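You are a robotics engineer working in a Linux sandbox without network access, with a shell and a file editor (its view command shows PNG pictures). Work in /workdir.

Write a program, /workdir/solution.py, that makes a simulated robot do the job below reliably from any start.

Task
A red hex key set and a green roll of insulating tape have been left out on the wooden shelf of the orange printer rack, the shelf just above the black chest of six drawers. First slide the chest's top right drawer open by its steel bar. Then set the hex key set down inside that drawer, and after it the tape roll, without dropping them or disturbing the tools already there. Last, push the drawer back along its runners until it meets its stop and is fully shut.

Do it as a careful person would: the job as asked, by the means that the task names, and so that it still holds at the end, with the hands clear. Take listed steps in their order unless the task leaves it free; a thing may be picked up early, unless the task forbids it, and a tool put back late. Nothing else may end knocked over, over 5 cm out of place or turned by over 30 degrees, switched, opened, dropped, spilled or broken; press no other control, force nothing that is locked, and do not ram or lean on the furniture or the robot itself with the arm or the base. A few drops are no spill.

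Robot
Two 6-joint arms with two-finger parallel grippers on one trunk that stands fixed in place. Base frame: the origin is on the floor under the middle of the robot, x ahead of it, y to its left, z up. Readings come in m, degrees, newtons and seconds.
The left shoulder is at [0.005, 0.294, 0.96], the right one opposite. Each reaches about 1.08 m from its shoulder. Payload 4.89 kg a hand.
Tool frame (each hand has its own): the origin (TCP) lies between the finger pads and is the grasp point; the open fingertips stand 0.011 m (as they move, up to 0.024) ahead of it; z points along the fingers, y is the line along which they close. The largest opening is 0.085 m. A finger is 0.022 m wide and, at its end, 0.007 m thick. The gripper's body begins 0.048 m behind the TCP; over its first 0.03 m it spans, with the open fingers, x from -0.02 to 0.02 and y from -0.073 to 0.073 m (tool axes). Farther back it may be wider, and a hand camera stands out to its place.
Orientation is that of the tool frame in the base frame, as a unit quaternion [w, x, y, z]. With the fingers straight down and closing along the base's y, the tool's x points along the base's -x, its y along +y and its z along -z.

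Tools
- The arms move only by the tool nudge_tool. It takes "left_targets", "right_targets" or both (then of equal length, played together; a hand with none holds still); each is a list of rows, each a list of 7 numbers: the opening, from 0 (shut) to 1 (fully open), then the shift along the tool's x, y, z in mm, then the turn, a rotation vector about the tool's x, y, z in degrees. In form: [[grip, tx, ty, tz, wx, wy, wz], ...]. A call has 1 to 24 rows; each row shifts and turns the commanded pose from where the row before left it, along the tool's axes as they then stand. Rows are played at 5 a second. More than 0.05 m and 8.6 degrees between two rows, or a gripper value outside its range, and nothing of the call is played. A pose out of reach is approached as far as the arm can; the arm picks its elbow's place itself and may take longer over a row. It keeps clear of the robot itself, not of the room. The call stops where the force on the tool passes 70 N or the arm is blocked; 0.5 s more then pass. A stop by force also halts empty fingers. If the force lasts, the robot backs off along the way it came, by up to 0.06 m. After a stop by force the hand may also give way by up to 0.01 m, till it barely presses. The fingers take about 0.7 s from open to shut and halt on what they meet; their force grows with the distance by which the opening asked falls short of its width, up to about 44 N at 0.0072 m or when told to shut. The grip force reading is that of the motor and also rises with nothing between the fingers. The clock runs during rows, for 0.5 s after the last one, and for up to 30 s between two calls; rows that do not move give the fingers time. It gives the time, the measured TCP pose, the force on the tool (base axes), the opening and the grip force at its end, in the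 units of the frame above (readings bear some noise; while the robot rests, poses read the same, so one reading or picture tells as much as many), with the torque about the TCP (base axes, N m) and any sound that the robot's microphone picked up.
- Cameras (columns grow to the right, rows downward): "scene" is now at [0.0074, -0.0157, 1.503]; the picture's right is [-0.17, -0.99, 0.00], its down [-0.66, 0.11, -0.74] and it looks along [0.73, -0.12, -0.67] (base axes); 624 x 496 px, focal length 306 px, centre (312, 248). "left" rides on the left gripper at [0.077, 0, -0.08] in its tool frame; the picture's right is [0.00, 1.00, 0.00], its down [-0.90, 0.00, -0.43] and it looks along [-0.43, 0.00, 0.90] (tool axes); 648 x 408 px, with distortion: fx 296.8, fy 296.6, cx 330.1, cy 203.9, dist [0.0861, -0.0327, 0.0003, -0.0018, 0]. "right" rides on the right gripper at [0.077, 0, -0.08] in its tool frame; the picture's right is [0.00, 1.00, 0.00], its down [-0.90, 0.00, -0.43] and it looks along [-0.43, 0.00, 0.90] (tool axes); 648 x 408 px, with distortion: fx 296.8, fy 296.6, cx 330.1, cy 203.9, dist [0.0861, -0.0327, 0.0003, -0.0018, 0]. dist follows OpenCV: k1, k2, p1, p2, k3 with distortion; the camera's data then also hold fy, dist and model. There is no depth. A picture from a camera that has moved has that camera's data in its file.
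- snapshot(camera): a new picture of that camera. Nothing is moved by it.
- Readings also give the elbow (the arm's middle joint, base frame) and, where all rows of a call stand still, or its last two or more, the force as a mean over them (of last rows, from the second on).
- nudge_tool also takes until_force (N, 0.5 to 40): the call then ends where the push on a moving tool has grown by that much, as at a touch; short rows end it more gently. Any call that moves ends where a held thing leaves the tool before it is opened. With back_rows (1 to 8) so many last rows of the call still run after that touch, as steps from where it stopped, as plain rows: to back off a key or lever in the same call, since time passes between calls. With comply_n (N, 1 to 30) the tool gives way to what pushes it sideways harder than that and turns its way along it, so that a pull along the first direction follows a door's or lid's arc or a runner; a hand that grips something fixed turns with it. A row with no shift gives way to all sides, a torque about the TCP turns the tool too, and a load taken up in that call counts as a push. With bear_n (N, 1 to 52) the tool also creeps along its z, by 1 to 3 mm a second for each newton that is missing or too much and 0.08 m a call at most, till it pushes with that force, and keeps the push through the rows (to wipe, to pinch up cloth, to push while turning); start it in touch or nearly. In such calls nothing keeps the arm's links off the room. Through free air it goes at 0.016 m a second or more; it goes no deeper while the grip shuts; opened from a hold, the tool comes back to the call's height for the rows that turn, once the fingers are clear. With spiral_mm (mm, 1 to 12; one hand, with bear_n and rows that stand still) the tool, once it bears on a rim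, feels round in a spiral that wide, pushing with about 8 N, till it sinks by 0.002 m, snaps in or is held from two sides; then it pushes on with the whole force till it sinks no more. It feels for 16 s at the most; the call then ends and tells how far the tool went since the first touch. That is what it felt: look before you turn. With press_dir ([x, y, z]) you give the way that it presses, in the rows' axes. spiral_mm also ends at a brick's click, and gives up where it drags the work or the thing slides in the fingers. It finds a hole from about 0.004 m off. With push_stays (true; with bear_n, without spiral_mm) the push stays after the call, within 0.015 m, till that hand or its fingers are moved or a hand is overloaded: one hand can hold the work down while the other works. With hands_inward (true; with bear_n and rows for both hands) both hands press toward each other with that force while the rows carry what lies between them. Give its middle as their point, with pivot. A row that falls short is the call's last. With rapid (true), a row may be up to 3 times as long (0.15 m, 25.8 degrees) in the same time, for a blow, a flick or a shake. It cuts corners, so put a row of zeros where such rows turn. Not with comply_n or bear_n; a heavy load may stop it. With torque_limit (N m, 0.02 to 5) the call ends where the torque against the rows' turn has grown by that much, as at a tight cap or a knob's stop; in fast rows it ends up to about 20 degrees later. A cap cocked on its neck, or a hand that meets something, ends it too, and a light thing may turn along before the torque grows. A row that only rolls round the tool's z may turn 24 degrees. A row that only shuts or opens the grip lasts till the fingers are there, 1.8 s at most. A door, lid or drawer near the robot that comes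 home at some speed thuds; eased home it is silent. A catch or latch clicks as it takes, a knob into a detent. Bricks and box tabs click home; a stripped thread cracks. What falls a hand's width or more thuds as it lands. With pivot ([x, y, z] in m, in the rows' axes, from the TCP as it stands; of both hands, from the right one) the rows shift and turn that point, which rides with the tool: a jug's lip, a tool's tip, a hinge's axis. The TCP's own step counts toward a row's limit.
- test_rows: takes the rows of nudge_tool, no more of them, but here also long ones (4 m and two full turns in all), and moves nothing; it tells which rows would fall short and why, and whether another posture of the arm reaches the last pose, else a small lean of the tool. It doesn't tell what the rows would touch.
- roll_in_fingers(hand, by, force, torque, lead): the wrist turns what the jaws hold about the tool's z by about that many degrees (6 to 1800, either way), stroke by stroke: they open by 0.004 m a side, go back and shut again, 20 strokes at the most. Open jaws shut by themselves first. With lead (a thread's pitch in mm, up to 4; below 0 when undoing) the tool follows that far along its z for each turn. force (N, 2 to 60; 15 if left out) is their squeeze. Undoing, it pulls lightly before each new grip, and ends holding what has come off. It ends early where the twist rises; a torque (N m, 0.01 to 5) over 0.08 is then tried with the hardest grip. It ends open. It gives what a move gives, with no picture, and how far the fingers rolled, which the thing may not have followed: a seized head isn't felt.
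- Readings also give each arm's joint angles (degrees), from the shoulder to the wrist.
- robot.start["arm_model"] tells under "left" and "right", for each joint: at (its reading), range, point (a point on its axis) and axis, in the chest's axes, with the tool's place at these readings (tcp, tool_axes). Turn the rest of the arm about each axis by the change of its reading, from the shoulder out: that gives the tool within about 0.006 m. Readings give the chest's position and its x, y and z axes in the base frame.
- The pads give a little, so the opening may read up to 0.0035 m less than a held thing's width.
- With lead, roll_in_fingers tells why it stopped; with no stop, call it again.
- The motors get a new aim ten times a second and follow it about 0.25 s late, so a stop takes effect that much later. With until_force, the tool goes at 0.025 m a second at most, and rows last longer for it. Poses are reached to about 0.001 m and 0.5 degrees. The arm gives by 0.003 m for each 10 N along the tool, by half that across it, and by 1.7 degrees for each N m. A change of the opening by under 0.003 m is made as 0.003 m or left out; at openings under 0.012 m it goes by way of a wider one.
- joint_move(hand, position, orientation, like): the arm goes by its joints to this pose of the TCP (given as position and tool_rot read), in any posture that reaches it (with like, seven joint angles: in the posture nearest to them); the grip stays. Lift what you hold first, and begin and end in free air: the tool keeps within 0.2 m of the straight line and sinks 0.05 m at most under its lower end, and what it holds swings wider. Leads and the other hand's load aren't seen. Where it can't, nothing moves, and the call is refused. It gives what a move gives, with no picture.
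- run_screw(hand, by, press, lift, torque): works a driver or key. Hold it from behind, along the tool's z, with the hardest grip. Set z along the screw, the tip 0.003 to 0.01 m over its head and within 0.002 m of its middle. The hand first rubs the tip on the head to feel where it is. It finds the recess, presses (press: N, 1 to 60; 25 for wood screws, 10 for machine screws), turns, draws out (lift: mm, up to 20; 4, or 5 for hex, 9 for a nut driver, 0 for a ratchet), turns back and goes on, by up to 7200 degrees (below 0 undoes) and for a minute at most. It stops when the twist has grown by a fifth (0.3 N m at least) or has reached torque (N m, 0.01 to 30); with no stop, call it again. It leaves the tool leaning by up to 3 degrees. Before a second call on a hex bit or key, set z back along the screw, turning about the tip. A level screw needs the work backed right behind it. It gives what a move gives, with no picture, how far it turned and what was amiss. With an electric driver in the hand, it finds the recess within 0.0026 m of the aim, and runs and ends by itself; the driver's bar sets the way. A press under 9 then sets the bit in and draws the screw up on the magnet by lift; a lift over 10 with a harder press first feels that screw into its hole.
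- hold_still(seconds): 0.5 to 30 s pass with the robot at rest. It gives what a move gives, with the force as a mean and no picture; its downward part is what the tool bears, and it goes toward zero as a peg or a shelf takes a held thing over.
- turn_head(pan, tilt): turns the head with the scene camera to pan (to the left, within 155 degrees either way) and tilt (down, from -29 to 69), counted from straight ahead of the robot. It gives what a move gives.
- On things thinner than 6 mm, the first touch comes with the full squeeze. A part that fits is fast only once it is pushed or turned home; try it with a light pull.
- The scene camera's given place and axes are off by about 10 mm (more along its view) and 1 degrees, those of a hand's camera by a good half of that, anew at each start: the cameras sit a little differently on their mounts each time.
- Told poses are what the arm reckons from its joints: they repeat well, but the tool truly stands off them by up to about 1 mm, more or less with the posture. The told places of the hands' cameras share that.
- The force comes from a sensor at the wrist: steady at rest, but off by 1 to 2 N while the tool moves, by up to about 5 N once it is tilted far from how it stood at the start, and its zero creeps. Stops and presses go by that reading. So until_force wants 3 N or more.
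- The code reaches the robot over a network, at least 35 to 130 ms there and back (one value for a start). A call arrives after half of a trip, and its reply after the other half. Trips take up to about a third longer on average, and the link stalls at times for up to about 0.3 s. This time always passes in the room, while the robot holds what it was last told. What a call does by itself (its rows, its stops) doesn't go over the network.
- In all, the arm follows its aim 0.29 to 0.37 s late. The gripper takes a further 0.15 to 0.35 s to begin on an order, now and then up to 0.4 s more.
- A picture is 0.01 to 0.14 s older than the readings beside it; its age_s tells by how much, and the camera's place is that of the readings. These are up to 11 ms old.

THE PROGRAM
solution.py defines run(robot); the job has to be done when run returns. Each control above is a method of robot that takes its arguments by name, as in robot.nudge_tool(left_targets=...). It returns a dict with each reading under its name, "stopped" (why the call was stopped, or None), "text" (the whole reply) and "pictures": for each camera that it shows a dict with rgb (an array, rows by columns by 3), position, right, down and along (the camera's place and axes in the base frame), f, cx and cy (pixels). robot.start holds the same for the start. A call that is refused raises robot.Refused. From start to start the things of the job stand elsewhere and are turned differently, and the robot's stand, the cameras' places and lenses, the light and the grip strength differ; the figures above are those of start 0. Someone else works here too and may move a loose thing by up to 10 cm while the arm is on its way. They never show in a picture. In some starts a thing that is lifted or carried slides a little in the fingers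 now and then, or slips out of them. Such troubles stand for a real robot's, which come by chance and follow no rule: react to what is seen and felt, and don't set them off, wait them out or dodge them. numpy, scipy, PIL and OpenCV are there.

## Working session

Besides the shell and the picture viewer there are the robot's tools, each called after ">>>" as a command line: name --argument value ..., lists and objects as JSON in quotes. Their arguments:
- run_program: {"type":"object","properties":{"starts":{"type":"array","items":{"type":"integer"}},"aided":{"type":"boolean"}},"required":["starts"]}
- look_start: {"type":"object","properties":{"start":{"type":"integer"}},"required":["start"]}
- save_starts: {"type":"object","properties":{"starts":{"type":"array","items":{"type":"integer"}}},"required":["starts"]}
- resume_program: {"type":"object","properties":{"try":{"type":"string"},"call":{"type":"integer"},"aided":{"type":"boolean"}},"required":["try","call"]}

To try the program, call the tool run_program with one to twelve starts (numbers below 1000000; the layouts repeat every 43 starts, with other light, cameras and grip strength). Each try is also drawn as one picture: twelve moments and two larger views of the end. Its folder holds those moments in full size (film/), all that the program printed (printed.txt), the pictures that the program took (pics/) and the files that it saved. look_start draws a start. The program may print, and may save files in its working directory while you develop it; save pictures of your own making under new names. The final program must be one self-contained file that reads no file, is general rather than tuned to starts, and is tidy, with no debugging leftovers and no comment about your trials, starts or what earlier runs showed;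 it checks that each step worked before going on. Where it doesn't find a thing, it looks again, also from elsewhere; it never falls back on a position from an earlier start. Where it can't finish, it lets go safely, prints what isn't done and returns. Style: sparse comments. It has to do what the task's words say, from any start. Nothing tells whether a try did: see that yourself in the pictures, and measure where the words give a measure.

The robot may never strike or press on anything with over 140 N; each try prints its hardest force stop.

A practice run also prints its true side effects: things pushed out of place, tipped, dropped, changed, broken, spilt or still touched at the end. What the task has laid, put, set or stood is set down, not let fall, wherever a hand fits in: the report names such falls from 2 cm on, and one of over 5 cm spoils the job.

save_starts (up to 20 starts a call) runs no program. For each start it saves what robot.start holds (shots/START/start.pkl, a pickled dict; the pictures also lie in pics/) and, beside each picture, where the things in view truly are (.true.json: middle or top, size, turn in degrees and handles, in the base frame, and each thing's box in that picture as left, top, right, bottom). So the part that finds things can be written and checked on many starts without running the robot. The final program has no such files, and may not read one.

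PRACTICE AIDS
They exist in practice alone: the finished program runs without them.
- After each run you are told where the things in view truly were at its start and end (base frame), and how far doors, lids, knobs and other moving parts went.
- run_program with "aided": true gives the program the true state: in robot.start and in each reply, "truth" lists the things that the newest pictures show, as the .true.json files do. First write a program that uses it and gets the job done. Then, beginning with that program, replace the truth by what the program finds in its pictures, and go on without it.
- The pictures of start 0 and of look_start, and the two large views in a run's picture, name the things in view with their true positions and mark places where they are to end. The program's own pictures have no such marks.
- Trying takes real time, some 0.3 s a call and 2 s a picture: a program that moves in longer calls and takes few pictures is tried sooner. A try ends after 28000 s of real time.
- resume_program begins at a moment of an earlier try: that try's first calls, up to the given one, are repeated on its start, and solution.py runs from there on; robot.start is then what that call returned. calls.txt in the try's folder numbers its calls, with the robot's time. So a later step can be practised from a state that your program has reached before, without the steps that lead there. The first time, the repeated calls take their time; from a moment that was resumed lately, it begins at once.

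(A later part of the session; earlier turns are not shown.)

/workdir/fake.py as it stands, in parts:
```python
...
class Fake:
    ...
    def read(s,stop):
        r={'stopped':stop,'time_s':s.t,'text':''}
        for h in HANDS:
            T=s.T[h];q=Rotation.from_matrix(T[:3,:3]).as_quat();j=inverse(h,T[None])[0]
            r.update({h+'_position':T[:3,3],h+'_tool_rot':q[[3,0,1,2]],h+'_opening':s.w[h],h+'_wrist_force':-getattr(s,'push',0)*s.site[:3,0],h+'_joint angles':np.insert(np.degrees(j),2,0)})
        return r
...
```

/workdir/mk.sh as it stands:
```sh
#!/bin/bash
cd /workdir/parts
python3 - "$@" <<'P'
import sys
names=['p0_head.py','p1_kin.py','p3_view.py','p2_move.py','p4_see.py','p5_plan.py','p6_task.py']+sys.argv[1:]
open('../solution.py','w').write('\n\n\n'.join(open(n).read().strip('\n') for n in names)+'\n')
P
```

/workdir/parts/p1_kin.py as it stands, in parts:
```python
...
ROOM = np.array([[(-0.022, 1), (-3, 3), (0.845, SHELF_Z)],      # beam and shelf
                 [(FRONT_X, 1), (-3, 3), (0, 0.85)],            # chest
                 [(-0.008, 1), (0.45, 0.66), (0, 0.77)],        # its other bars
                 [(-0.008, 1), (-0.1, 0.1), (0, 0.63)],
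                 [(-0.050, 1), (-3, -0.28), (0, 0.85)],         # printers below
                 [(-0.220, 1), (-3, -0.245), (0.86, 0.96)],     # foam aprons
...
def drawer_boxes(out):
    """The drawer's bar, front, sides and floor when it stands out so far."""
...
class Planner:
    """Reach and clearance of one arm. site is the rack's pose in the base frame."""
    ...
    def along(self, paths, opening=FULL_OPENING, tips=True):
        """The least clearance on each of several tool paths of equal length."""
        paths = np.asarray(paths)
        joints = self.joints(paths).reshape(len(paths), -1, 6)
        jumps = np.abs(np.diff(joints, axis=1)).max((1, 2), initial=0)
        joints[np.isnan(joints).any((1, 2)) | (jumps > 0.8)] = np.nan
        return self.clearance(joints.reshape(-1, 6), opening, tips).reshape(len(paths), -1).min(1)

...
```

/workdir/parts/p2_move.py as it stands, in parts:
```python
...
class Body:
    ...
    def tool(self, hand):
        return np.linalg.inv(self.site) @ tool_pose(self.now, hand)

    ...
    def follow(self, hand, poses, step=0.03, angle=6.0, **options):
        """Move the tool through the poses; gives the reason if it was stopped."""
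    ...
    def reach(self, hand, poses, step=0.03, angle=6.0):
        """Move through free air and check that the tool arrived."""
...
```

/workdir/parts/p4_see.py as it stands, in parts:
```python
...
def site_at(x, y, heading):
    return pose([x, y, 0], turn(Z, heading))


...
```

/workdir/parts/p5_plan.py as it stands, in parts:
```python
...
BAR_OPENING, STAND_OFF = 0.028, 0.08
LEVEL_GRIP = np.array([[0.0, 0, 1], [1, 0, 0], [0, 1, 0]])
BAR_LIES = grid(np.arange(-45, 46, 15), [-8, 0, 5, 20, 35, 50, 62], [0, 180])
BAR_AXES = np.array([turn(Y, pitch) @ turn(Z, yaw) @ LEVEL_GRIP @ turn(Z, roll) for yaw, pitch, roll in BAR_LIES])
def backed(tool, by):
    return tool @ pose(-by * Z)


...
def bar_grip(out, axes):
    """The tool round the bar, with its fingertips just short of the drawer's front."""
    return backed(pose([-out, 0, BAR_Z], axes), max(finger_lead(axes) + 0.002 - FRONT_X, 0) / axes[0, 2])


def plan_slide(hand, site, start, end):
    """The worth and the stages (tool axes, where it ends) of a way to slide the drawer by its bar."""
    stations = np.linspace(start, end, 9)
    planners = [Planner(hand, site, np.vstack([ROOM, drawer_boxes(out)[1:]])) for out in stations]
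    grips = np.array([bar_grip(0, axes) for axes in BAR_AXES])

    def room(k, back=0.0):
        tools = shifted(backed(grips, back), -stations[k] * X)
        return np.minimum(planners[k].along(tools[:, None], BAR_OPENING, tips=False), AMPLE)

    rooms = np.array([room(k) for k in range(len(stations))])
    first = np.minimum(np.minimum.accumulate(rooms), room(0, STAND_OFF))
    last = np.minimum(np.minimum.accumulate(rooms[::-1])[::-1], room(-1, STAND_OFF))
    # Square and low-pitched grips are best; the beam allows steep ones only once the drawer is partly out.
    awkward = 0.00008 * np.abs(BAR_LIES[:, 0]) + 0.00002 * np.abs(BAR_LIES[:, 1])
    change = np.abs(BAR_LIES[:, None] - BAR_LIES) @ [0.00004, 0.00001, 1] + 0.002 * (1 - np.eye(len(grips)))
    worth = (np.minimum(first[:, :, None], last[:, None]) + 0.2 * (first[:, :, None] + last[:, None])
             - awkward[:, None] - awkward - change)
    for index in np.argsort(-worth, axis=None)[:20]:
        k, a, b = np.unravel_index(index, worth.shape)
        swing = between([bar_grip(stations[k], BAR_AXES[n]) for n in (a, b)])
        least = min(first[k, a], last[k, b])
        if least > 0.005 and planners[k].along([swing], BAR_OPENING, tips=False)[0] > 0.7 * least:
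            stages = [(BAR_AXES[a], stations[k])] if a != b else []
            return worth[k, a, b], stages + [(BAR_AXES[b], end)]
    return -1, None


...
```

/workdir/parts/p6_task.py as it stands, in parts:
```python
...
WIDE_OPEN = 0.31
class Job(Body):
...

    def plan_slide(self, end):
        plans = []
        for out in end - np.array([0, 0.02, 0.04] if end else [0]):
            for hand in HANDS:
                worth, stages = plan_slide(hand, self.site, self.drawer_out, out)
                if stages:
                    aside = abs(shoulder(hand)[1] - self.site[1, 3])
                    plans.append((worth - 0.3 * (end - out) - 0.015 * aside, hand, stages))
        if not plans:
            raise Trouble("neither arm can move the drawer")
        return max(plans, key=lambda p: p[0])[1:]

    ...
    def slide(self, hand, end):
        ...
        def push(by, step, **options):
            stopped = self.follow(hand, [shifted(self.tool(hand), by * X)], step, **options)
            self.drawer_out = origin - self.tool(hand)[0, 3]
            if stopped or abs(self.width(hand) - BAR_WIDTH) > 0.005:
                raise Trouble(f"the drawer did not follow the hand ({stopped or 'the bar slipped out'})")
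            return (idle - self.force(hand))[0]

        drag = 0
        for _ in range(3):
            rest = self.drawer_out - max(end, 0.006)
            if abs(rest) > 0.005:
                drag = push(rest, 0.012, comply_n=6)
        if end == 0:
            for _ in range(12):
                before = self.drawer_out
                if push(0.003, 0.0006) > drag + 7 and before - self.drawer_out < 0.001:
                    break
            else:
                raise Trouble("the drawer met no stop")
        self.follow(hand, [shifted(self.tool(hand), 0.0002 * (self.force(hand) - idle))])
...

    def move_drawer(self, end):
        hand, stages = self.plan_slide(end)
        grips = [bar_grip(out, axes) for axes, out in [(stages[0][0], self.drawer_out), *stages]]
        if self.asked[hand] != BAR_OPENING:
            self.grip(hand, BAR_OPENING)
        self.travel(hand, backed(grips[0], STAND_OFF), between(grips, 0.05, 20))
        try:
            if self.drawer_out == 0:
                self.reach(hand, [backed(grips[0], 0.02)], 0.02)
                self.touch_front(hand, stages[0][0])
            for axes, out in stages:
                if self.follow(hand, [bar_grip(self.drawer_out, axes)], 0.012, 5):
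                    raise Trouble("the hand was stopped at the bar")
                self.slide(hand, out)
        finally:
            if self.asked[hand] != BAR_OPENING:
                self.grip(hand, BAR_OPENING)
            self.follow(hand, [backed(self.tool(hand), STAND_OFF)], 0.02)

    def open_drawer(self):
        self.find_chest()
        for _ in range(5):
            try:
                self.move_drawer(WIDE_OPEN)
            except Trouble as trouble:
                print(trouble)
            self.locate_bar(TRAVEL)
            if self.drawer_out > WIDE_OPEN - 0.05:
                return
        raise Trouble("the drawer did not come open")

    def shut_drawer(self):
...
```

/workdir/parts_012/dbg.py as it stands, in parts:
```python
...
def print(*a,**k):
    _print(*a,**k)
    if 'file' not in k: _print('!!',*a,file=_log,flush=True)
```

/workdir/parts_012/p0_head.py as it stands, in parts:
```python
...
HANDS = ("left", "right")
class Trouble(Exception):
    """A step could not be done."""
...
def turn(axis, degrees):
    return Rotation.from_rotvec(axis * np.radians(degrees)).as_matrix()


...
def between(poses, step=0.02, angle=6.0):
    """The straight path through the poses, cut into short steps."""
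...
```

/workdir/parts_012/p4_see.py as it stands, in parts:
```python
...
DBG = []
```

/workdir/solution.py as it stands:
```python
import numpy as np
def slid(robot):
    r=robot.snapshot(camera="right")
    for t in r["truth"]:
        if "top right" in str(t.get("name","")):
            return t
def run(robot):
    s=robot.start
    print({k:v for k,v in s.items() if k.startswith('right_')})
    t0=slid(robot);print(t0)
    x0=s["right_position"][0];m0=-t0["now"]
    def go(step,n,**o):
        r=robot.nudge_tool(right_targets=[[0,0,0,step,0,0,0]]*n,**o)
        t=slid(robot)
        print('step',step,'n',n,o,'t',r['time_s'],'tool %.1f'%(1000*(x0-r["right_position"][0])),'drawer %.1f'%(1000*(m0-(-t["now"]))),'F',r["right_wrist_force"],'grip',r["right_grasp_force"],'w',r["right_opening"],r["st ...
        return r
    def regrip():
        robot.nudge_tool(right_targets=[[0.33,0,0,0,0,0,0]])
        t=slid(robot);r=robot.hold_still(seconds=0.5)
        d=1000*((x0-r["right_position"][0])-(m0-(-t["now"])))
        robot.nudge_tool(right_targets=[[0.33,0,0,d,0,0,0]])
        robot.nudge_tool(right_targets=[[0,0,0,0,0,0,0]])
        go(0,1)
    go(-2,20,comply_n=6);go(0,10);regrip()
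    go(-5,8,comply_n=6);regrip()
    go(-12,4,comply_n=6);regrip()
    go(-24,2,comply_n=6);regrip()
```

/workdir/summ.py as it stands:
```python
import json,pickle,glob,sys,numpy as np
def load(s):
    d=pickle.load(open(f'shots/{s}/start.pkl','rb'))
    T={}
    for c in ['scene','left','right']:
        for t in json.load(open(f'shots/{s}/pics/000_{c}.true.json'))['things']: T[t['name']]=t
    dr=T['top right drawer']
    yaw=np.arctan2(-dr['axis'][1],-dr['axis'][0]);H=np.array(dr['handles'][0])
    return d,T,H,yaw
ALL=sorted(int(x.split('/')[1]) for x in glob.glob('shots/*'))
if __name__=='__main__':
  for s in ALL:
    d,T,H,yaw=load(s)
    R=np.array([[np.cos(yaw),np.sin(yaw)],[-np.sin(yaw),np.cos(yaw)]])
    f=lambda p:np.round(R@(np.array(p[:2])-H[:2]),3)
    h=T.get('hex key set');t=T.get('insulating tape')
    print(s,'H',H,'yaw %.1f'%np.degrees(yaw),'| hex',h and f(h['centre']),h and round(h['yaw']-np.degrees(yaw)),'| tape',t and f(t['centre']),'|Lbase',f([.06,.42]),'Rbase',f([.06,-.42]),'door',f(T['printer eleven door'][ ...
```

>>> resume_program --try "013_start201" --call 8 --aided true

```text
start 201: the program ran to its end; ended at 56 s after 39 calls; force stops 0; side effects: chest right top is still touched; picture: runs/015_start201/film.png
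truly, at the start (base frame, m): top right drawer middle [0.995, -0.644, 0.718], slid to 0.0 (shut 0.0, open 0.33); insulating tape middle [0.875, -0.342, 0.954], turned -163.0 degrees; printer eleven door middle [0.83, -0.618, 1.165], turned to 0.0 degrees (shut 0.0, open 125.0)
truly, at the end (base frame, m): top right drawer middle [0.865, -0.644, 0.718], slid to 0.1304 (shut 0.0, open 0.33); black chest top right drawer top [0.927, -0.644, 0.682], turned -90.0 degrees; insulating tape middle [0.875, -0.342, 0.954], turned -163.0 degrees; printer eleven power switch middle [0.833, -0.791, 0.968], turned to 9.0 degrees (shut -9.0, open 9.0); pliers middle [0.942, -0.521, 0.69], turned -90.0 degrees; middle right drawer middle [0.995, -0.644, 0.57], slid to 0.0 (shut 0.0, open 0.33); filament spool middle [0.875, -0.969, 0.66], turned 180.0 degrees; printer eleven door middle [0.83, -0.618, 1.165], turned to 0.0 degrees (shut 0.0, open 125.0)
truly, parts that move: top right drawer slides from 0 (shut) to 330 (open) mm: 0 at the start, 0 to 130.4 on the way, 130.4 at the end; printer eleven door turns from 0 (shut) to 125 (open) degrees: 0 at the start, 0 to 0 on the way, 0 at the end; middle right drawer slides from 0 (shut) to 330 (open) mm: 0 at the start, 0 to 0 on the way, 0 at the end; bottom right drawer slides from 0 (shut) to 330 (open) mm: 0 at the start, 0 to 0 on the way, 0 at the end; printer eleven power switch turns from -9 (shut) to 9 (open) degrees: 9 at the start, 9 to 9 on the way, 9 at the end
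{'right_position': [0.8192, -0.6447, 0.7619], 'right_tool_rot': [0.501, 0.497, 0.5, 0.502], 'right_wrist_force': [2.1, -2.9, 0.9], 'right_mean force': [2.1, -3.31, 1.16], 'right_ft_torque': [0.03, 0.32, 0.5], 'right_opening': 0.0117, 'right_grasp_force': 21.6, 'right_joint angles': [-37.3, 80.5, 0.0, 80.2, 251.1, 52.4, 90.1], 'right_elbow': [0.3979, -0.6691, 1.0301]}
{'name': 'top right drawer', 'centre': [0.995, -0.644, 0.718], 'handles': [[0.819, -0.644, 0.762]], 'moves': 'slides', 'axis': [-1.0, 0.0, 0.0], 'now': 0.0, 'shut_open': [0.0, 0.33]}
step -2 n 20 {'comply_n': 6} t 22.2 tool 32.8 drawer 30.3 F [21.4, -4.3, 1.3] grip 21.6 w 0.0117 None
step 0 n 10 {} t 25.1 tool 33.0 drawer 30.4 F [21.3, -4.4, 1.2] grip 21.5 w 0.0117 None
step 0 n 1 {} t 31.2 tool 37.2 drawer 30.4 F [1.9, -3.0, 1.3] grip 21.9 w 0.0117 None
step -5 n 8 {'comply_n': 6} t 33.6 tool 70.4 drawer 61.4 F [21.0, -1.8, 1.1] grip 21.7 w 0.0117 None
step 0 n 1 {} t 40.1 tool 68.3 drawer 61.4 F [1.9, -3.3, 1.2] grip 21.5 w 0.0117 None
step -12 n 4 {'comply_n': 6} t 41.8 tool 109.6 drawer 95.1 F [21.3, -2.0, 1.9] grip 21.9 w 0.0121 None
step 0 n 1 {} t 47.9 tool 101.9 drawer 95.1 F [2.0, -2.7, 2.6] grip 21.2 w 0.0117 None
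step -24 n 2 {'comply_n': 6} t 49.1 tool 143.3 drawer 130.4 F [21.3, -0.9, 1.7] grip 21.8 w 0.0121 None
step 0 n 1 {} t 55.7 tool 137.2 drawer 130.4 F [1.7, -2.9, 2.1] grip 21.7 w 0.0117 None
```

```bash
cd /workdir && python3 - <<'E'
def sub(f,a,b):
    s=open(f).read(); assert s.count(a)==1,(f,a); open(f,'w').write(s.replace(a,b))
f='parts/p6_task.py'
sub(f,'drag = push(rest, 0.012, comply_n=6)','drag = push(rest, 0.005, comply_n=6)')
sub(f,'''                if self.follow(hand, [bar_grip(self.drawer_out, axes)], 0.012, 5):
                    raise Trouble("the hand was stopped at the bar")
''','''                self.reach(hand, [bar_grip(self.drawer_out, axes)], 0.012, 5)
''')
E
cat > parts/dbg2.py <<'E'
def _truth(self,hand):
    for cam in (hand,'scene'):
        for t in self.robot.snapshot(camera=cam)["truth"]:
            if t.get("name")=="top right drawer": return t["now"]
    return float('nan')
_s=Job.slide;_t=Job.take_bar
def _take(self,hand):
    b=self.tool(hand)
    try: _t(self,hand)
    finally: print(' take: jump %.1f pitch %.0f grip %.0f'%(1000*(self.tool(hand)-b)[:3,3]@b[:3,1],np.degrees(np.arcsin(-b[2,2])),self.now[hand+'_grasp_force']),end=' ')
def _slide(self,hand,end):
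    try: _s(self,hand,end)
    finally: print('-> est %.1f true %.1f t %.0f'%(1000*self.drawer_out,1000*_truth(self,hand),self.now['time_s']))
Job.slide=_slide;Job.take_bar=_take
def run(robot):
    job=Job(robot);job.open_drawer();job.shut_drawer()
E
./mk.sh dbg2.py
```

```text
(no output)
```

>>> run_program --starts '[201,133,207]' --aided true

```text
start 201: the program ran to its end; ended at 92 s after 46 calls; force stops 0; side effects: none; picture: runs/016_start201/film.png
truly, at the start (base frame, m): top right drawer middle [0.995, -0.644, 0.718], slid to 0.0 (shut 0.0, open 0.33); insulating tape middle [0.875, -0.342, 0.954], turned -163.0 degrees; printer eleven door middle [0.83, -0.618, 1.165], turned to 0.0 degrees (shut 0.0, open 125.0)
truly, at the end (base frame, m): top right drawer middle [0.995, -0.644, 0.718], slid to -0.0 (shut 0.0, open 0.33); insulating tape middle [0.875, -0.342, 0.954], turned -163.0 degrees; printer eleven power switch middle [0.833, -0.791, 0.968], turned to 9.0 degrees (shut -9.0, open 9.0); middle right drawer middle [0.995, -0.644, 0.57], slid to 0.0 (shut 0.0, open 0.33); filament spool middle [0.875, -0.969, 0.66], turned 180.0 degrees; printer eleven door middle [0.83, -0.618, 1.165], turned to 0.0 degrees (shut 0.0, open 125.0); bottom right drawer middle [0.995, -0.644, 0.422], slid to 0.0 (shut 0.0, open 0.33)
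truly, parts that move: top right drawer slides from 0 (shut) to 330 (open) mm: 0 at the start, 0 to 303.7 on the way, -0 at the end; printer eleven door turns from 0 (shut) to 125 (open) degrees: 0 at the start, 0 to 0 on the way, 0 at the end; printer eleven print bed slides from 0 (shut) to 215 (open) mm: 88 at the start, 88 to 88 on the way, 88 at the end; middle right drawer slides from 0 (shut) to 330 (open) mm: 0 at the start, 0 to 0 on the way, 0 at the end; bottom right drawer slides from 0 (shut) to 330 (open) mm: 0 at the start, 0 to 0 on the way, 0 at the end; printer eleven power switch turns from -9 (shut) to 9 (open) degrees: 9 at the start, 9 to 9 on the way, 9 at the end
 take: jump -0.1 pitch -0 grip 22 -> est 77.8 true 71.6 t 26
 take: jump 3.0 pitch 34 grip 22 -> est 310.7 true 303.7 t 44
 take: jump 4.1 pitch 34 grip 22 -> est 77.8 true 72.5 t 73
 take: jump -1.0 pitch -1 grip 22 -> est -1.3 true -0.0 t 90

start 133: the program ran to its end; ended at 100 s after 49 calls; force stops 0; side effects: none; picture: runs/016_start133/film.png
truly, at the start (base frame, m): top right drawer middle [0.895, -0.244, 0.718], slid to 0.0 (shut 0.0, open 0.33); hex key set middle [0.77, 0.2, 0.959], turned 0.0 degrees; insulating tape middle [0.792, 0.116, 0.954], turned -62.0 degrees; printer eleven door middle [0.73, -0.218, 1.165], turned to 0.0 degrees (shut 0.0, open 125.0); printer eleven print key middle [0.729, -0.249, 1.369], slid to -0.0 (shut 0.0, open 0.002); printer eleven bed key middle [0.729, -0.223, 1.369], slid to -0.0 (shut 0.0, open 0.002); printer eleven load key middle [0.729, -0.197, 1.369], slid to -0.0 (shut 0.0, open 0.002); left feeder slot dial middle [0.734, -0.322, 1.458], turned to 150.0 degrees (shut 0.0, open 150.0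); printer eleven power switch middle [0.733, -0.391, 0.968], turned to 9.0 degrees (shut -9.0, open 9.0); pen pot middle [0.896, -0.236, 1.224], turned -87.0 degrees
truly, at the end (base frame, m): top right drawer middle [0.895, -0.244, 0.718], slid to -0.0 (shut 0.0, open 0.33); hex key set middle [0.77, 0.2, 0.959], turned 0.0 degrees; insulating tape middle [0.792, 0.116, 0.954], turned -62.0 degrees; printer eleven door middle [0.73, -0.218, 1.165], turned to 0.0 degrees (shut 0.0, open 125.0); printer eleven print key middle [0.729, -0.249, 1.369], slid to -0.0 (shut 0.0, open 0.002); printer eleven bed key middle [0.729, -0.223, 1.369], slid to -0.0 (shut 0.0, open 0.002); printer eleven load key middle [0.729, -0.197, 1.369], slid to -0.0 (shut 0.0, open 0.002); printer eleven power switch middle [0.733, -0.391, 0.968], turned to 9.0 degrees (shut -9.0, open 9.0); middle right drawer middle [0.895, -0.244, 0.57], slid to 0.0 (shut 0.0, open 0.33); left feeder slot dial middle [0.734, -0.322, 1.458], turned to 150.0 degrees (shut 0.0, open 150.0); pen pot middle [0.896, -0.236, 1.224], turned -87.0 degrees; build plate middle [0.917, -0.215, 1.18], turned -90.0 degrees; printer eleven print bed middle [0.929, -0.215, 1.165], slid to 0.088 (shut 0.0, open 0.215); filament spool middle [0.775, -0.569, 0.66], turned 180.0 degrees; right feeder slot dial middle [0.739, -0.511, 1.458], turned to 0.0 degrees (shut 0.0, open 150.0); printer eleven print head middle [0.932, -0.24, 1.316], slid to 0.025 (shut -0.1, open 0.1)
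truly, parts that move: top right drawer slides from 0 (shut) to 330 (open) mm: 0 at the start, 0 to 309.3 on the way, -0 at the end; printer eleven door turns from 0 (shut) to 125 (open) degrees: 0 at the start, 0 to 0 on the way, 0 at the end; printer eleven print key slides from 0 (shut) to 2 (open) mm: -0 at the start, -0 to -0 on the way, -0 at the end; printer eleven bed key slides from 0 (shut) to 2 (open) mm: -0 at the start, -0 to -0 on the way, -0 at the end; printer eleven load key slides from 0 (shut) to 2 (open) mm: -0 at the start, -0 to -0 on the way, -0 at the end; left feeder slot dial turns from 0 (shut) to 150 (open) degrees: 150 at the start, 150 to 150 on the way, 150 at the end; printer eleven power switch turns from -9 (shut) to 9 (open) degrees: 9 at the start, 9 to 9 on the way, 9 at the end; printer eleven print bed slides from 0 (shut) to 215 (open) mm: 88 at the start, 88 to 88 on the way, 88 at the end
 take: jump -1.1 pitch 0 grip 37 -> est 116.1 true 115.5 t 28
 take: jump -0.1 pitch 48 grip 37 -> est 310.4 true 309.3 t 45
 take: jump -0.7 pitch 59 grip 37 -> est 155.9 true 154.9 t 75
 take: jump -0.1 pitch 0 grip 37 -> est -1.0 true -0.0 t 98

start 207: the program ran to its end; ended at 102 s after 48 calls; force stops 0; side effects: none; picture: runs/016_start207/film.png
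truly, at the start (base frame, m): top right drawer middle [0.895, -0.245, 0.718], slid to 0.0 (shut 0.0, open 0.33); hex key set middle [0.771, 0.222, 0.959], turned -163.0 degrees; insulating tape middle [0.801, 0.074, 0.954], turned 174.0 degrees; printer eleven door middle [0.73, -0.218, 1.165], turned to 0.0 degrees (shut 0.0, open 125.0); printer eleven print key middle [0.729, -0.249, 1.369], slid to -0.0 (shut 0.0, open 0.002); printer eleven bed key middle [0.729, -0.223, 1.369], slid to -0.0 (shut 0.0, open 0.002); printer eleven power switch middle [0.733, -0.391, 0.968], turned to 9.0 degrees (shut -9.0, open 9.0); printer eleven load key middle [0.729, -0.197, 1.369], slid to -0.0 (shut 0.0, open 0.002); left feeder slot dial middle [0.733, -0.322, 1.458], turned to 150.0 degrees (shut 0.0, open 150.0); pen pot middle [0.896, -0.236, 1.224], turned -87.0 degrees; build plate middle [0.917, -0.215, 1.18], turned -90.0 degrees; printer eleven print bed middle [0.929, -0.215, 1.165], slid to 0.088 (shut 0.0, open 0.215); printer eleven print head middle [0.932, -0.24, 1.316], slid to 0.025 (shut -0.1, open 0.1); right feeder slot dial middle [0.738, -0.511, 1.458], turned to 0.0 degrees (shut 0.0, open 150.0); spray trigger middle [0.938, 0.238, 1.183], turned to -0.0 degrees (shut 0.0, open 24.0); printer twelve door middle [0.734, -0.671, 1.165], turned to 0.0 degrees (shut 0.0, open 125.0)
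truly, at the end (base frame, m): top right drawer middle [0.895, -0.245, 0.718], slid to -0.0 (shut 0.0, open 0.33); hex key set middle [0.771, 0.222, 0.959], turned -163.0 degrees; insulating tape middle [0.801, 0.074, 0.954], turned 174.0 degrees; printer eleven power switch middle [0.733, -0.391, 0.968], turned to 9.0 degrees (shut -9.0, open 9.0); middle right drawer middle [0.895, -0.245, 0.57], slid to 0.0 (shut 0.0, open 0.33); filament spool middle [0.775, -0.569, 0.66], turned 180.0 degrees; printer eleven door middle [0.73, -0.218, 1.165], turned to 0.0 degrees (shut 0.0, open 125.0); bottom right drawer middle [0.895, -0.245, 0.422], slid to 0.0 (shut 0.0, open 0.33)
truly, parts that move: top right drawer slides from 0 (shut) to 330 (open) mm: 0 at the start, 0 to 289.8 on the way, -0 at the end; printer eleven door turns from 0 (shut) to 125 (open) degrees: 0 at the start, 0 to 0 on the way, 0 at the end; printer eleven print key slides from 0 (shut) to 2 (open) mm: -0 at the start, -0 to -0 on the way, -0 at the end; printer eleven bed key slides from 0 (shut) to 2 (open) mm: -0 at the start, -0 to -0 on the way, -0 at the end; printer eleven power switch turns from -9 (shut) to 9 (open) degrees: 9 at the start, 9 to 9 on the way, 9 at the end; printer eleven load key slides from 0 (shut) to 2 (open) mm: -0 at the start, -0 to -0 on the way, -0 at the end; left feeder slot dial turns from 0 (shut) to 150 (open) degrees: 150 at the start, 150 to 150 on the way, 150 at the end; printer eleven print bed slides from 0 (shut) to 215 (open) mm: 88 at the start, 88 to 88 on the way, 88 at the end
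 take: jump 0.3 pitch 0 grip 27 -> est 109.4 true 109.2 t 37
 take: jump 0.6 pitch 48 grip 27 -> est 289.9 true 289.8 t 54
 take: jump 0.2 pitch 48 grip 27 -> est 108.5 true 108.5 t 80
 take: jump 0.1 pitch -1 grip 27 -> est -0.2 true -0.0 t 100
```

```bash
cd /workdir && cat > t_ratio.py <<'E'
import re,glob,pickle,numpy as np
R=[]
for d in sorted(glob.glob('runs/01[012]_start*')):
    L=[l for l in open(d+'/log.txt') if 'comply_n' in l]
    drag=float(re.search(r'F \[\s*(\S+)',L[0])[1])-2
    g=0
    for f in glob.glob(d+'/v*.pkl'):
        v=pickle.load(open(f,'rb'));g=max(g,v['now']['left_grasp_force'],v['now']['right_grasp_force'])
    R.append((round(drag,1),round(g,1),round(drag/max(g,1),2),d.split('start')[1]))
for k in range(3): print(sorted(r[k] for r in R))
E
python3 t_ratio.py; python3 - <<'E'
import pickle
d=pickle.load(open('/workdir/shots/0/start.pkl','rb'))
print([k for k in d])
print(str(d.get('text'))[:1500])
E
```

```text
[2.9, 6.9, 7.0, 8.1, 8.7, 8.7, 8.9, 9.7, 9.8, 10.7, 10.9, 11.7, 12.4, 12.5, 13.1, 13.8, 13.8, 13.8, 14.1, 14.4, 14.5, 15.2, 15.2, 15.4, 15.6, 16.5, 16.8, 17.1, 17.9, 17.9, 19.2, 20.9]
[0.1, 0.2, 0.2, 0.2, 0.2, 0.2, 0.2, 0.2, 21.3, 21.4, 21.9, 23.1, 23.6, 25.0, 26.7, 26.9, 27.8, 28.0, 31.6, 33.9, 34.7, 35.2, 35.9, 36.9, 37.0, 37.4, 37.8, 38.4, 38.7, 38.8, 38.8, 40.8]
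[0.08, 0.25, 0.27, 0.28, 0.29, 0.32, 0.33, 0.34, 0.34, 0.35, 0.37, 0.37, 0.37, 0.38, 0.39, 0.45, 0.52, 0.53, 0.56, 0.58, 0.6, 0.7, 0.71, 0.88, 7.0, 11.7, 12.4, 12.5, 13.8, 13.8, 14.4, 15.4]
['stopped', 'text', 'time_s', 'left_position', 'left_tool_rot', 'left_wrist_force', 'left_ft_torque', 'left_opening', 'left_grasp_force', 'left_joint angles', 'left_elbow', 'right_position', 'right_tool_rot', 'right_wrist_force', 'right_ft_torque', 'right_opening', 'right_grasp_force', 'right_joint angles', 'right_elbow', 'chest position', 'chest axes', 'head pan, tilt', 'pictures', 'arm_model']
time_s: 0.0
left_position: [0.4642, 0.0962, 1.2097]
left_tool_rot: [0.001, 0.0, 1.0, 0.0]
left_wrist_force: [0.0, 0.0, 0.0]
left_ft_torque: [0.0, 0.0, 0.0]
left_opening: 0.0851
left_grasp_force: 0.0
left_joint angles: [23.7, 1.9, 0.0, 78.4, 80.3, 90.0, 23.7]
left_elbow: [0.07, 0.408, 1.3848]
right_position: [0.4672, -0.3099, 1.1789]
right_tool_rot: [0.001, 0.0, 1.0, 0.0]
right_wrist_force: [0.0, 0.0, 0.0]
right_ft_torque: [0.0, 0.0, 0.0]
right_opening: 0.0851
right_grasp_force: 0.1
right_joint angles: [-3.4, -12.2, 0.0, 95.5, 83.4, 90.0, -3.3]
right_elbow: [-0.029, -0.408, 1.3749]
chest position: [-0.0001, 0.0002, 0.96]
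chest axes: [[1.0, 0.0, 0.0], [0.0, 1.0, 0.0], [0.0, 0.0, 1.0]]
head pan, tilt: [-9.5, 42.1]
```

```bash
cd /workdir && ./mk.sh && cat > t_steep.py <<'E'
import numpy as np
from solution import *
from summ import load
seen=set()
for n in range(43):
    d,T,H,yaw=load(n)
    key=(round(H[0],2),round(H[1],2),round(np.degrees(yaw)))
    if key in seen: continue
    seen.add(key)
    site=site_at(H[0],H[1],np.degrees(yaw));res=[]
    for pitch in (5,14,20,26):
        best=-1
        for hand in HANDS:
            for y in range(-45,46,15):
                for roll in (0,180):
                    ax=turn(Y,pitch)@turn(Z,y)@LEVEL_GRIP@turn(Z,roll)
                    r=[]
                    for out,back in ((0,0),(0,0.08),(0.04,0),(0.08,0)):
                        p=Planner(hand,site,np.vstack([ROOM,drawer_boxes(out)[1:]]))
                        r.append(p.along([[backed(bar_grip(out,ax),back)]],BAR_OPENING,tips=False)[0])
                    best=max(best,min(r))
        res.append(round(1000*best))
    print(n,key,res)
E
python3 t_steep.py
```

```text
0 (np.float64(0.77), np.float64(-0.19), 0) [29, 18, 10, 2]
1 (np.float64(0.77), np.float64(-0.3), 0) [24, 18, 10, 2]
3 (np.float64(0.82), np.float64(-0.7), 0) [29, 18, 10, 2]
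4 (np.float64(0.72), np.float64(-0.24), 0) [29, 18, 10, 2]
6 (np.float64(0.82), np.float64(-0.24), 0) [29, 18, 10, 2]
7 (np.float64(0.72), np.float64(-0.14), 0) [29, 18, 10, 2]
10 (np.float64(0.89), np.float64(-0.02), 45) [29, 18, 10, 2]
11 (np.float64(0.87), np.float64(-0.64), 0) [29, 18, 10, 2]
14 (np.float64(0.82), np.float64(-0.64), 0) [29, 18, 10, 2]
15 (np.float64(0.96), np.float64(-0.09), 45) [29, 18, 10, 2]
17 (np.float64(0.87), np.float64(0.0), 0) [29, 18, 10, 2]
18 (np.float64(0.77), np.float64(-0.5), 0) [15, 18, 10, 2]
19 (np.float64(0.87), np.float64(-0.19), 0) [29, 18, 10, 2]
22 (np.float64(1.0), np.float64(0.09), 45) [17, 14, 6, 2]
23 (np.float64(0.96), np.float64(-0.02), 45) [29, 18, 10, 2]
24 (np.float64(0.77), np.float64(-0.7), 0) [29, 18, 10, 2]
26 (np.float64(0.87), np.float64(-0.3), 0) [29, 18, 10, 2]
27 (np.float64(0.92), np.float64(-0.24), 0) [29, 18, 10, 2]
28 (np.float64(0.67), np.float64(-0.2), 0) [29, 18, 10, 2]
30 (np.float64(0.77), np.float64(-0.2), 0) [29, 18, 10, 2]
32 (np.float64(0.7), np.float64(0.87), 90) [28, 18, 10, 2]
```

```bash
cd /workdir && python3 - <<'E'
def sub(f,a,b):
    s=open(f).read(); assert s.count(a)==1,(f,a); open(f,'w').write(s.replace(a,b))
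f='parts/p5_plan.py'
sub(f,'''def plan_slide(hand, site, start, end):
    """The worth and the stages (tool axes, where it ends) of a way to slide the drawer by its bar."""
''','''def plan_slide(hand, site, start, end, hooked):
    """The worth and the stages (tool axes, where it ends) of a way to slide the drawer by its bar.

    With hooked, grips are preferred that lean a finger behind the bar, as they hold a harder pull.
    """
''')
sub(f,'''    awkward = 0.00008 * np.abs(BAR_LIES[:, 0]) + 0.00002 * np.abs(BAR_LIES[:, 1])
''','''    awkward = np.abs(BAR_LIES) @ [0.00008, 0.00002, 0] + 0.1 * hooked * (BAR_LIES[:, 1] < 20)
''')
sub(f,'''    worth = (np.minimum(first[:, :, None], last[:, None]) + 0.2 * (first[:, :, None] + last[:, None])
             - awkward[:, None] - awkward - change)
    for index in np.argsort(-worth, axis=None)[:20]:
        k, a, b = np.unravel_index(index, worth.shape)
        swing = between([bar_grip(stations[k], BAR_AXES[n]) for n in (a, b)])
        least = min(first[k, a], last[k, b])
        if least > 0.005 and planners[k].along([swing], BAR_OPENING, tips=False)[0] > 0.7 * least:
''','''    least = np.minimum(first[:, :, None], last[:, None])
    worth = least + 0.2 * (first[:, :, None] + last[:, None]) - awkward[:, None] - awkward - change
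    for k, a, b in np.argwhere(least > 0.005)[np.argsort(-worth[least > 0.005])[:20]]:
        swing = between([bar_grip(stations[k], BAR_AXES[n]) for n in (a, b)])
        if planners[k].along([swing], BAR_OPENING, tips=False)[0] > 0.7 * least[k, a, b]:
''')
f='parts/p6_task.py'
sub(f,'def plan_slide(self, end):','def plan_slide(self, end, hooked=False):')
sub(f,'plan_slide(hand, self.site, self.drawer_out, out)','plan_slide(hand, self.site, self.drawer_out, out, hooked)')
sub(f,'''    def move_drawer(self, end):
        hand, stages = self.plan_slide(end)''','''    def move_drawer(self, end, hooked=False):
        hand, stages = self.plan_slide(end, hooked)''')
sub(f,'''        for _ in range(5):
            try:
                self.move_drawer(WIDE_OPEN)''','''        for attempt in range(5):
            try:
                self.move_drawer(WIDE_OPEN, hooked=attempt > 0)''')
E
./mk.sh; cat > t_steep2.py <<'E'
import numpy as np,solution as S,solution_013 as O
from solution import *
from summ import load
seen=set()
def fmt(r): return r[0][0]+str([(*BAR_LIES[np.abs(BAR_AXES-a).sum((1,2)).argmin()].tolist(),round(float(o),2)) for a,o in r[1]]).replace(' ','')
class R: start={}
for n in range(43):
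    d,T,H,yaw=load(n)
    key=(round(H[0],2),round(H[1],2),round(np.degrees(yaw)))
    if key in seen: continue
    seen.add(key)
    j,o=S.Job(R),O.Job(R);j.site=o.site=site_at(H[0],H[1],np.degrees(yaw))
    a,b,c=fmt(o.plan_slide(0.31)),fmt(j.plan_slide(0.31)),fmt(j.plan_slide(0.31,True))
    j.drawer_out=o.drawer_out=0.29
    print(n,a==b,fmt(o.plan_slide(0))==fmt(j.plan_slide(0)),b,c)
E
python3 t_steep2.py; sed -i 's/job=Job(robot);job.open_drawer();job.shut_drawer()/job=Job(robot);job.find_chest();job.move_drawer(WIDE_OPEN,True)/' parts/dbg2.py; ./mk.sh dbg2.py
```

```text
0 True False r[(0,5,0,0.08),(-15,50,0,0.31)] r[(0,20,180,0.19),(0,50,180,0.31)]
1 True False r[(-15,5,0,0.07),(-15,50,0,0.29)] r[(0,20,0,0.12),(-15,62,0,0.31)]
3 True True r[(0,0,0,0.08),(0,35,0,0.31)] r[(0,20,0,0.27),(0,35,0,0.31)]
4 False True l[(-15,0,0,0.11),(-15,50,0,0.29)] r[(0,20,180,0.12),(-15,50,180,0.31)]
6 True True r[(0,5,0,0.08),(0,50,0,0.31)] r[(0,20,0,0.12),(0,50,0,0.31)]
7 True True r[(0,5,0,0.08),(0,50,0,0.31)] r[(0,20,0,0.19),(0,50,0,0.31)]
10 False False r[(0,-8,0,0.15),(0,20,0,0.31)] r[(0,20,0,0.31)]
11 False False r[(15,-8,0,0.04),(15,20,0,0.31)] r[(15,20,0,0.31)]
14 True True r[(0,0,0,0.08),(15,35,0,0.31)] r[(0,20,0,0.27),(15,35,0,0.31)]
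15 False True r[(-30,-8,180,0.08),(0,20,180,0.31)] r[(0,20,0,0.31)]
17 False True l[(0,-8,0,0.12),(15,35,0,0.31)] r[(0,20,180,0.27),(0,35,180,0.31)]
18 True True r[(15,5,0,0.04),(30,35,0,0.31)] r[(0,20,180,0.15),(15,62,180,0.31)]
19 True True r[(0,-8,0,0.08),(-30,35,0,0.31)] r[(0,20,0,0.31),(0,50,0,0.31)]
22 True False l[(-45,5,180,0.08),(-15,20,180,0.31)] l[(-30,20,180,0.31)]
23 False False r[(-15,0,180,0.27),(0,5,180,0.31)] r[(0,20,180,0.31)]
24 True True r[(0,5,0,0.08),(15,20,0,0.31)] r[(15,20,0,0.31)]
26 False True r[(0,0,180,0.08),(0,50,180,0.31)] r[(0,20,180,0.23),(0,50,180,0.31)]
27 True True r[(0,-8,180,0.08),(0,35,180,0.31)] r[(0,20,0,0.31),(0,35,0,0.31)]
28 True True l[(-15,-8,0,0.08),(-15,50,0,0.31)] r[(0,20,180,0.08),(-15,50,180,0.31)]
30 False False r[(0,5,0,0.08),(-15,50,0,0.31)] r[(0,20,180,0.19),(0,50,180,0.31)]
32 True True l[(-30,0,0,0.15),(0,35,0,0.31)] l[(0,20,0,0.31)]
```

>>> run_program --starts '[201,22,32]' --aided true

```text
start 201: the program ran to its end; ended at 46 s after 22 calls; force stops 0; side effects: none; picture: runs/017_start201/film.png
truly, at the start (base frame, m): top right drawer middle [0.995, -0.644, 0.718], slid to 0.0 (shut 0.0, open 0.33); insulating tape middle [0.875, -0.342, 0.954], turned -163.0 degrees; printer eleven door middle [0.83, -0.618, 1.165], turned to 0.0 degrees (shut 0.0, open 125.0)
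truly, at the end (base frame, m): top right drawer middle [0.686, -0.644, 0.718], slid to 0.3096 (shut 0.0, open 0.33); black chest top right drawer top [0.747, -0.644, 0.682], turned -90.0 degrees; insulating tape middle [0.875, -0.342, 0.954], turned -163.0 degrees; cross screwdriver middle [0.627, -0.755, 0.697], turned -94.0 degrees; glue stick middle [0.767, -0.695, 0.73], turned -90.0 degrees; pliers middle [0.763, -0.521, 0.69], turned -90.0 degrees; printer eleven power switch middle [0.833, -0.791, 0.968], turned to 9.0 degrees (shut -9.0, open 9.0)
truly, parts that move: top right drawer slides from 0 (shut) to 330 (open) mm: 0 at the start, 0 to 309.6 on the way, 309.6 at the end; printer eleven door turns from 0 (shut) to 125 (open) degrees: 0 at the start, 0 to 0 on the way, 0 at the end; printer eleven print bed slides from 0 (shut) to 215 (open) mm: 88 at the start, 88 to 88 on the way, 88 at the end; middle right drawer slides from 0 (shut) to 330 (open) mm: 0 at the start, 0 to 0 on the way, 0 at the end; bottom right drawer slides from 0 (shut) to 330 (open) mm: 0 at the start, 0 to 0 on the way, 0 at the end; printer eleven power switch turns from -9 (shut) to 9 (open) degrees: 9 at the start, 9 to 9 on the way, 9 at the end
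 take: jump -0.4 pitch 20 grip 22 -> est 155.0 true 155.0 t 29
 take: jump -1.3 pitch 34 grip 22 -> est 309.8 true 309.6 t 44

start 22: the program ran to its end; ended at 42 s after 16 calls; force stops 0; side effects: none; picture: runs/017_start22/film.png
truly, at the start (base frame, m): top right drawer middle [1.124, 0.213, 0.718], slid to 0.0 (shut 0.0, open 0.33); hex key set middle [0.699, 0.433, 0.959], turned 10.0 degrees; insulating tape middle [0.818, 0.36, 0.954], turned -151.0 degrees; adhesive can spray button middle [0.481, 0.679, 1.211], slid to -0.0 (shut 0.0, open 0.003); adhesive spray can middle [0.481, 0.679, 1.071], turned -45.0 degrees; filament coil middle [0.612, 0.63, 1.029], turned -45.0 degrees; filament spool middle [0.61, 0.628, 0.977], turned -5.0 degrees; alcohol spray bottle middle [0.787, 0.619, 1.095], turned -53.0 degrees
truly, at the end (base frame, m): top right drawer middle [0.905, -0.006, 0.718], slid to 0.3096 (shut 0.0, open 0.33); hex key set middle [0.699, 0.433, 0.959], turned 10.0 degrees; black chest top right drawer top [0.949, 0.037, 0.682], turned -45.0 degrees; insulating tape middle [0.818, 0.36, 0.954], turned -151.0 degrees; cross screwdriver middle [0.942, -0.125, 0.697], turned -49.0 degrees; pliers middle [0.872, 0.136, 0.69], turned -45.0 degrees; glue stick middle [0.998, 0.016, 0.73], turned -45.0 degrees
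truly, parts that move: top right drawer slides from 0 (shut) to 330 (open) mm: 0 at the start, 0 to 309.6 on the way, 309.6 at the end; adhesive can spray button slides from 0 (shut) to 3 (open) mm: -0 at the start, -0 to -0 on the way, -0 at the end; printer eleven door turns from 0 (shut) to 125 (open) degrees: 0 at the start, 0 to 0 on the way, 0 at the end; printer eleven print bed slides from 0 (shut) to 215 (open) mm: 88 at the start, 88 to 88 on the way, 88 at the end; printer eleven power switch turns from -9 (shut) to 9 (open) degrees: 9 at the start, 9 to 9 on the way, 9 at the end; middle right drawer slides from 0 (shut) to 330 (open) mm: 0 at the start, 0 to 0 on the way, 0 at the end; bottom right drawer slides from 0 (shut) to 330 (open) mm: 0 at the start, 0 to 0 on the way, 0 at the end
 take: jump -0.2 pitch 17 grip 42 -> est 310.0 true 309.6 t 39

start 32: the program ran to its end; ended at 41 s after 15 calls; force stops 0; side effects: none; picture: runs/017_start32/film.png
truly, at the start (base frame, m): top right drawer middle [0.695, 1.045, 0.718], slid to 0.0 (shut 0.0, open 0.33); hex key set middle [0.24, 0.966, 0.959], turned 95.0 degrees; insulating tape middle [0.328, 0.963, 0.954], turned -72.0 degrees; filament coil middle [0.037, 0.978, 1.029], turned 0.0 degrees; adhesive can spray button middle [-0.09, 0.92, 1.211], slid to -0.0 (shut 0.0, open 0.003); filament spool middle [0.037, 0.975, 0.977], turned 40.0 degrees; adhesive spray can middle [-0.09, 0.92, 1.071], turned 0.0 degrees; alcohol spray bottle middle [0.169, 1.094, 1.095], turned -8.0 degrees; printed brace middle [0.41, 1.11, 1.046], turned 0.0 degrees
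truly, at the end (base frame, m): top right drawer middle [0.695, 0.735, 0.718], slid to 0.3098 (shut 0.0, open 0.33); hex key set middle [0.24, 0.966, 0.959], turned 95.0 degrees; black chest top right drawer top [0.695, 0.797, 0.682], turned 0.0 degrees; insulating tape middle [0.328, 0.963, 0.954], turned -72.0 degrees; cross screwdriver middle [0.805, 0.677, 0.697], turned -4.0 degrees; glue stick middle [0.745, 0.817, 0.73], turned 0.0 degrees; pliers middle [0.571, 0.813, 0.69], turned 0.0 degrees
truly, parts that move: top right drawer slides from 0 (shut) to 330 (open) mm: 0 at the start, 0 to 309.8 on the way, 309.8 at the end; adhesive can spray button slides from 0 (shut) to 3 (open) mm: -0 at the start, -0 to -0 on the way, -0 at the end; printer eleven door turns from 0 (shut) to 125 (open) degrees: 0 at the start, 0 to 0 on the way, 0 at the end; printer eleven print bed slides from 0 (shut) to 215 (open) mm: 88 at the start, 88 to 88 on the way, 88 at the end; middle right drawer slides from 0 (shut) to 330 (open) mm: 0 at the start, 0 to 0 on the way, 0 at the end; bottom right drawer slides from 0 (shut) to 330 (open) mm: 0 at the start, 0 to 0 on the way, 0 at the end; printer eleven power switch turns from -9 (shut) to 9 (open) degrees: 9 at the start, 9 to 9 on the way, 9 at the end
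 take: jump -0.4 pitch 20 grip 39 -> est 310.5 true 309.8 t 40
```

```bash
cd /workdir && ./mk.sh && cat > t_tie.py <<'E'
import numpy as np,solution as S,solution_013 as O
from summ import load
worst=0
for n in (0,1,4,10,11,15,17,22,23,26,30):
    d,T,H,yaw=load(n);site=S.site_at(H[0],H[1],np.degrees(yaw))
    for a,b in ((0,0.31),(0.29,0)):
        for h in S.HANDS:
            worst=max(worst,abs(S.plan_slide(h,site,a,b,False)[0]-O.plan_slide(h,site,a,b)[0]))
print('largest difference in worth',worst)
E
python3 t_tie.py; awk 'length>120' solution.py; grep -c "DBG\|_truth\|open(" solution.py; tail -18 solution.py; md5sum solution.py
```

```text
largest difference in worth 0
0
        raise Trouble("every attempt failed")


def run(robot):
    job = Job(robot)
    steps = {"open the drawer": job.open_drawer,
             f"put the {HEX_SET} in the drawer": lambda: job.stow(HEX_SET),
             f"put the {TAPE} in the drawer": lambda: job.stow(TAPE),
             "shut the drawer": job.shut_drawer}
    can_go_on = True
    for name, step in steps.items():
        try:
            if not can_go_on:
                raise Trouble("an earlier step failed")
            step()
        except (Trouble, robot.Refused) as trouble:
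            print(f"Not done: {name} ({trouble})")
            can_go_on &= job.drawer_out > WIDE_OPEN - 0.05 and not any(map(job.laden, HANDS))
d00ecb5cf040af367a2c44ec3ab15200  solution.py
```

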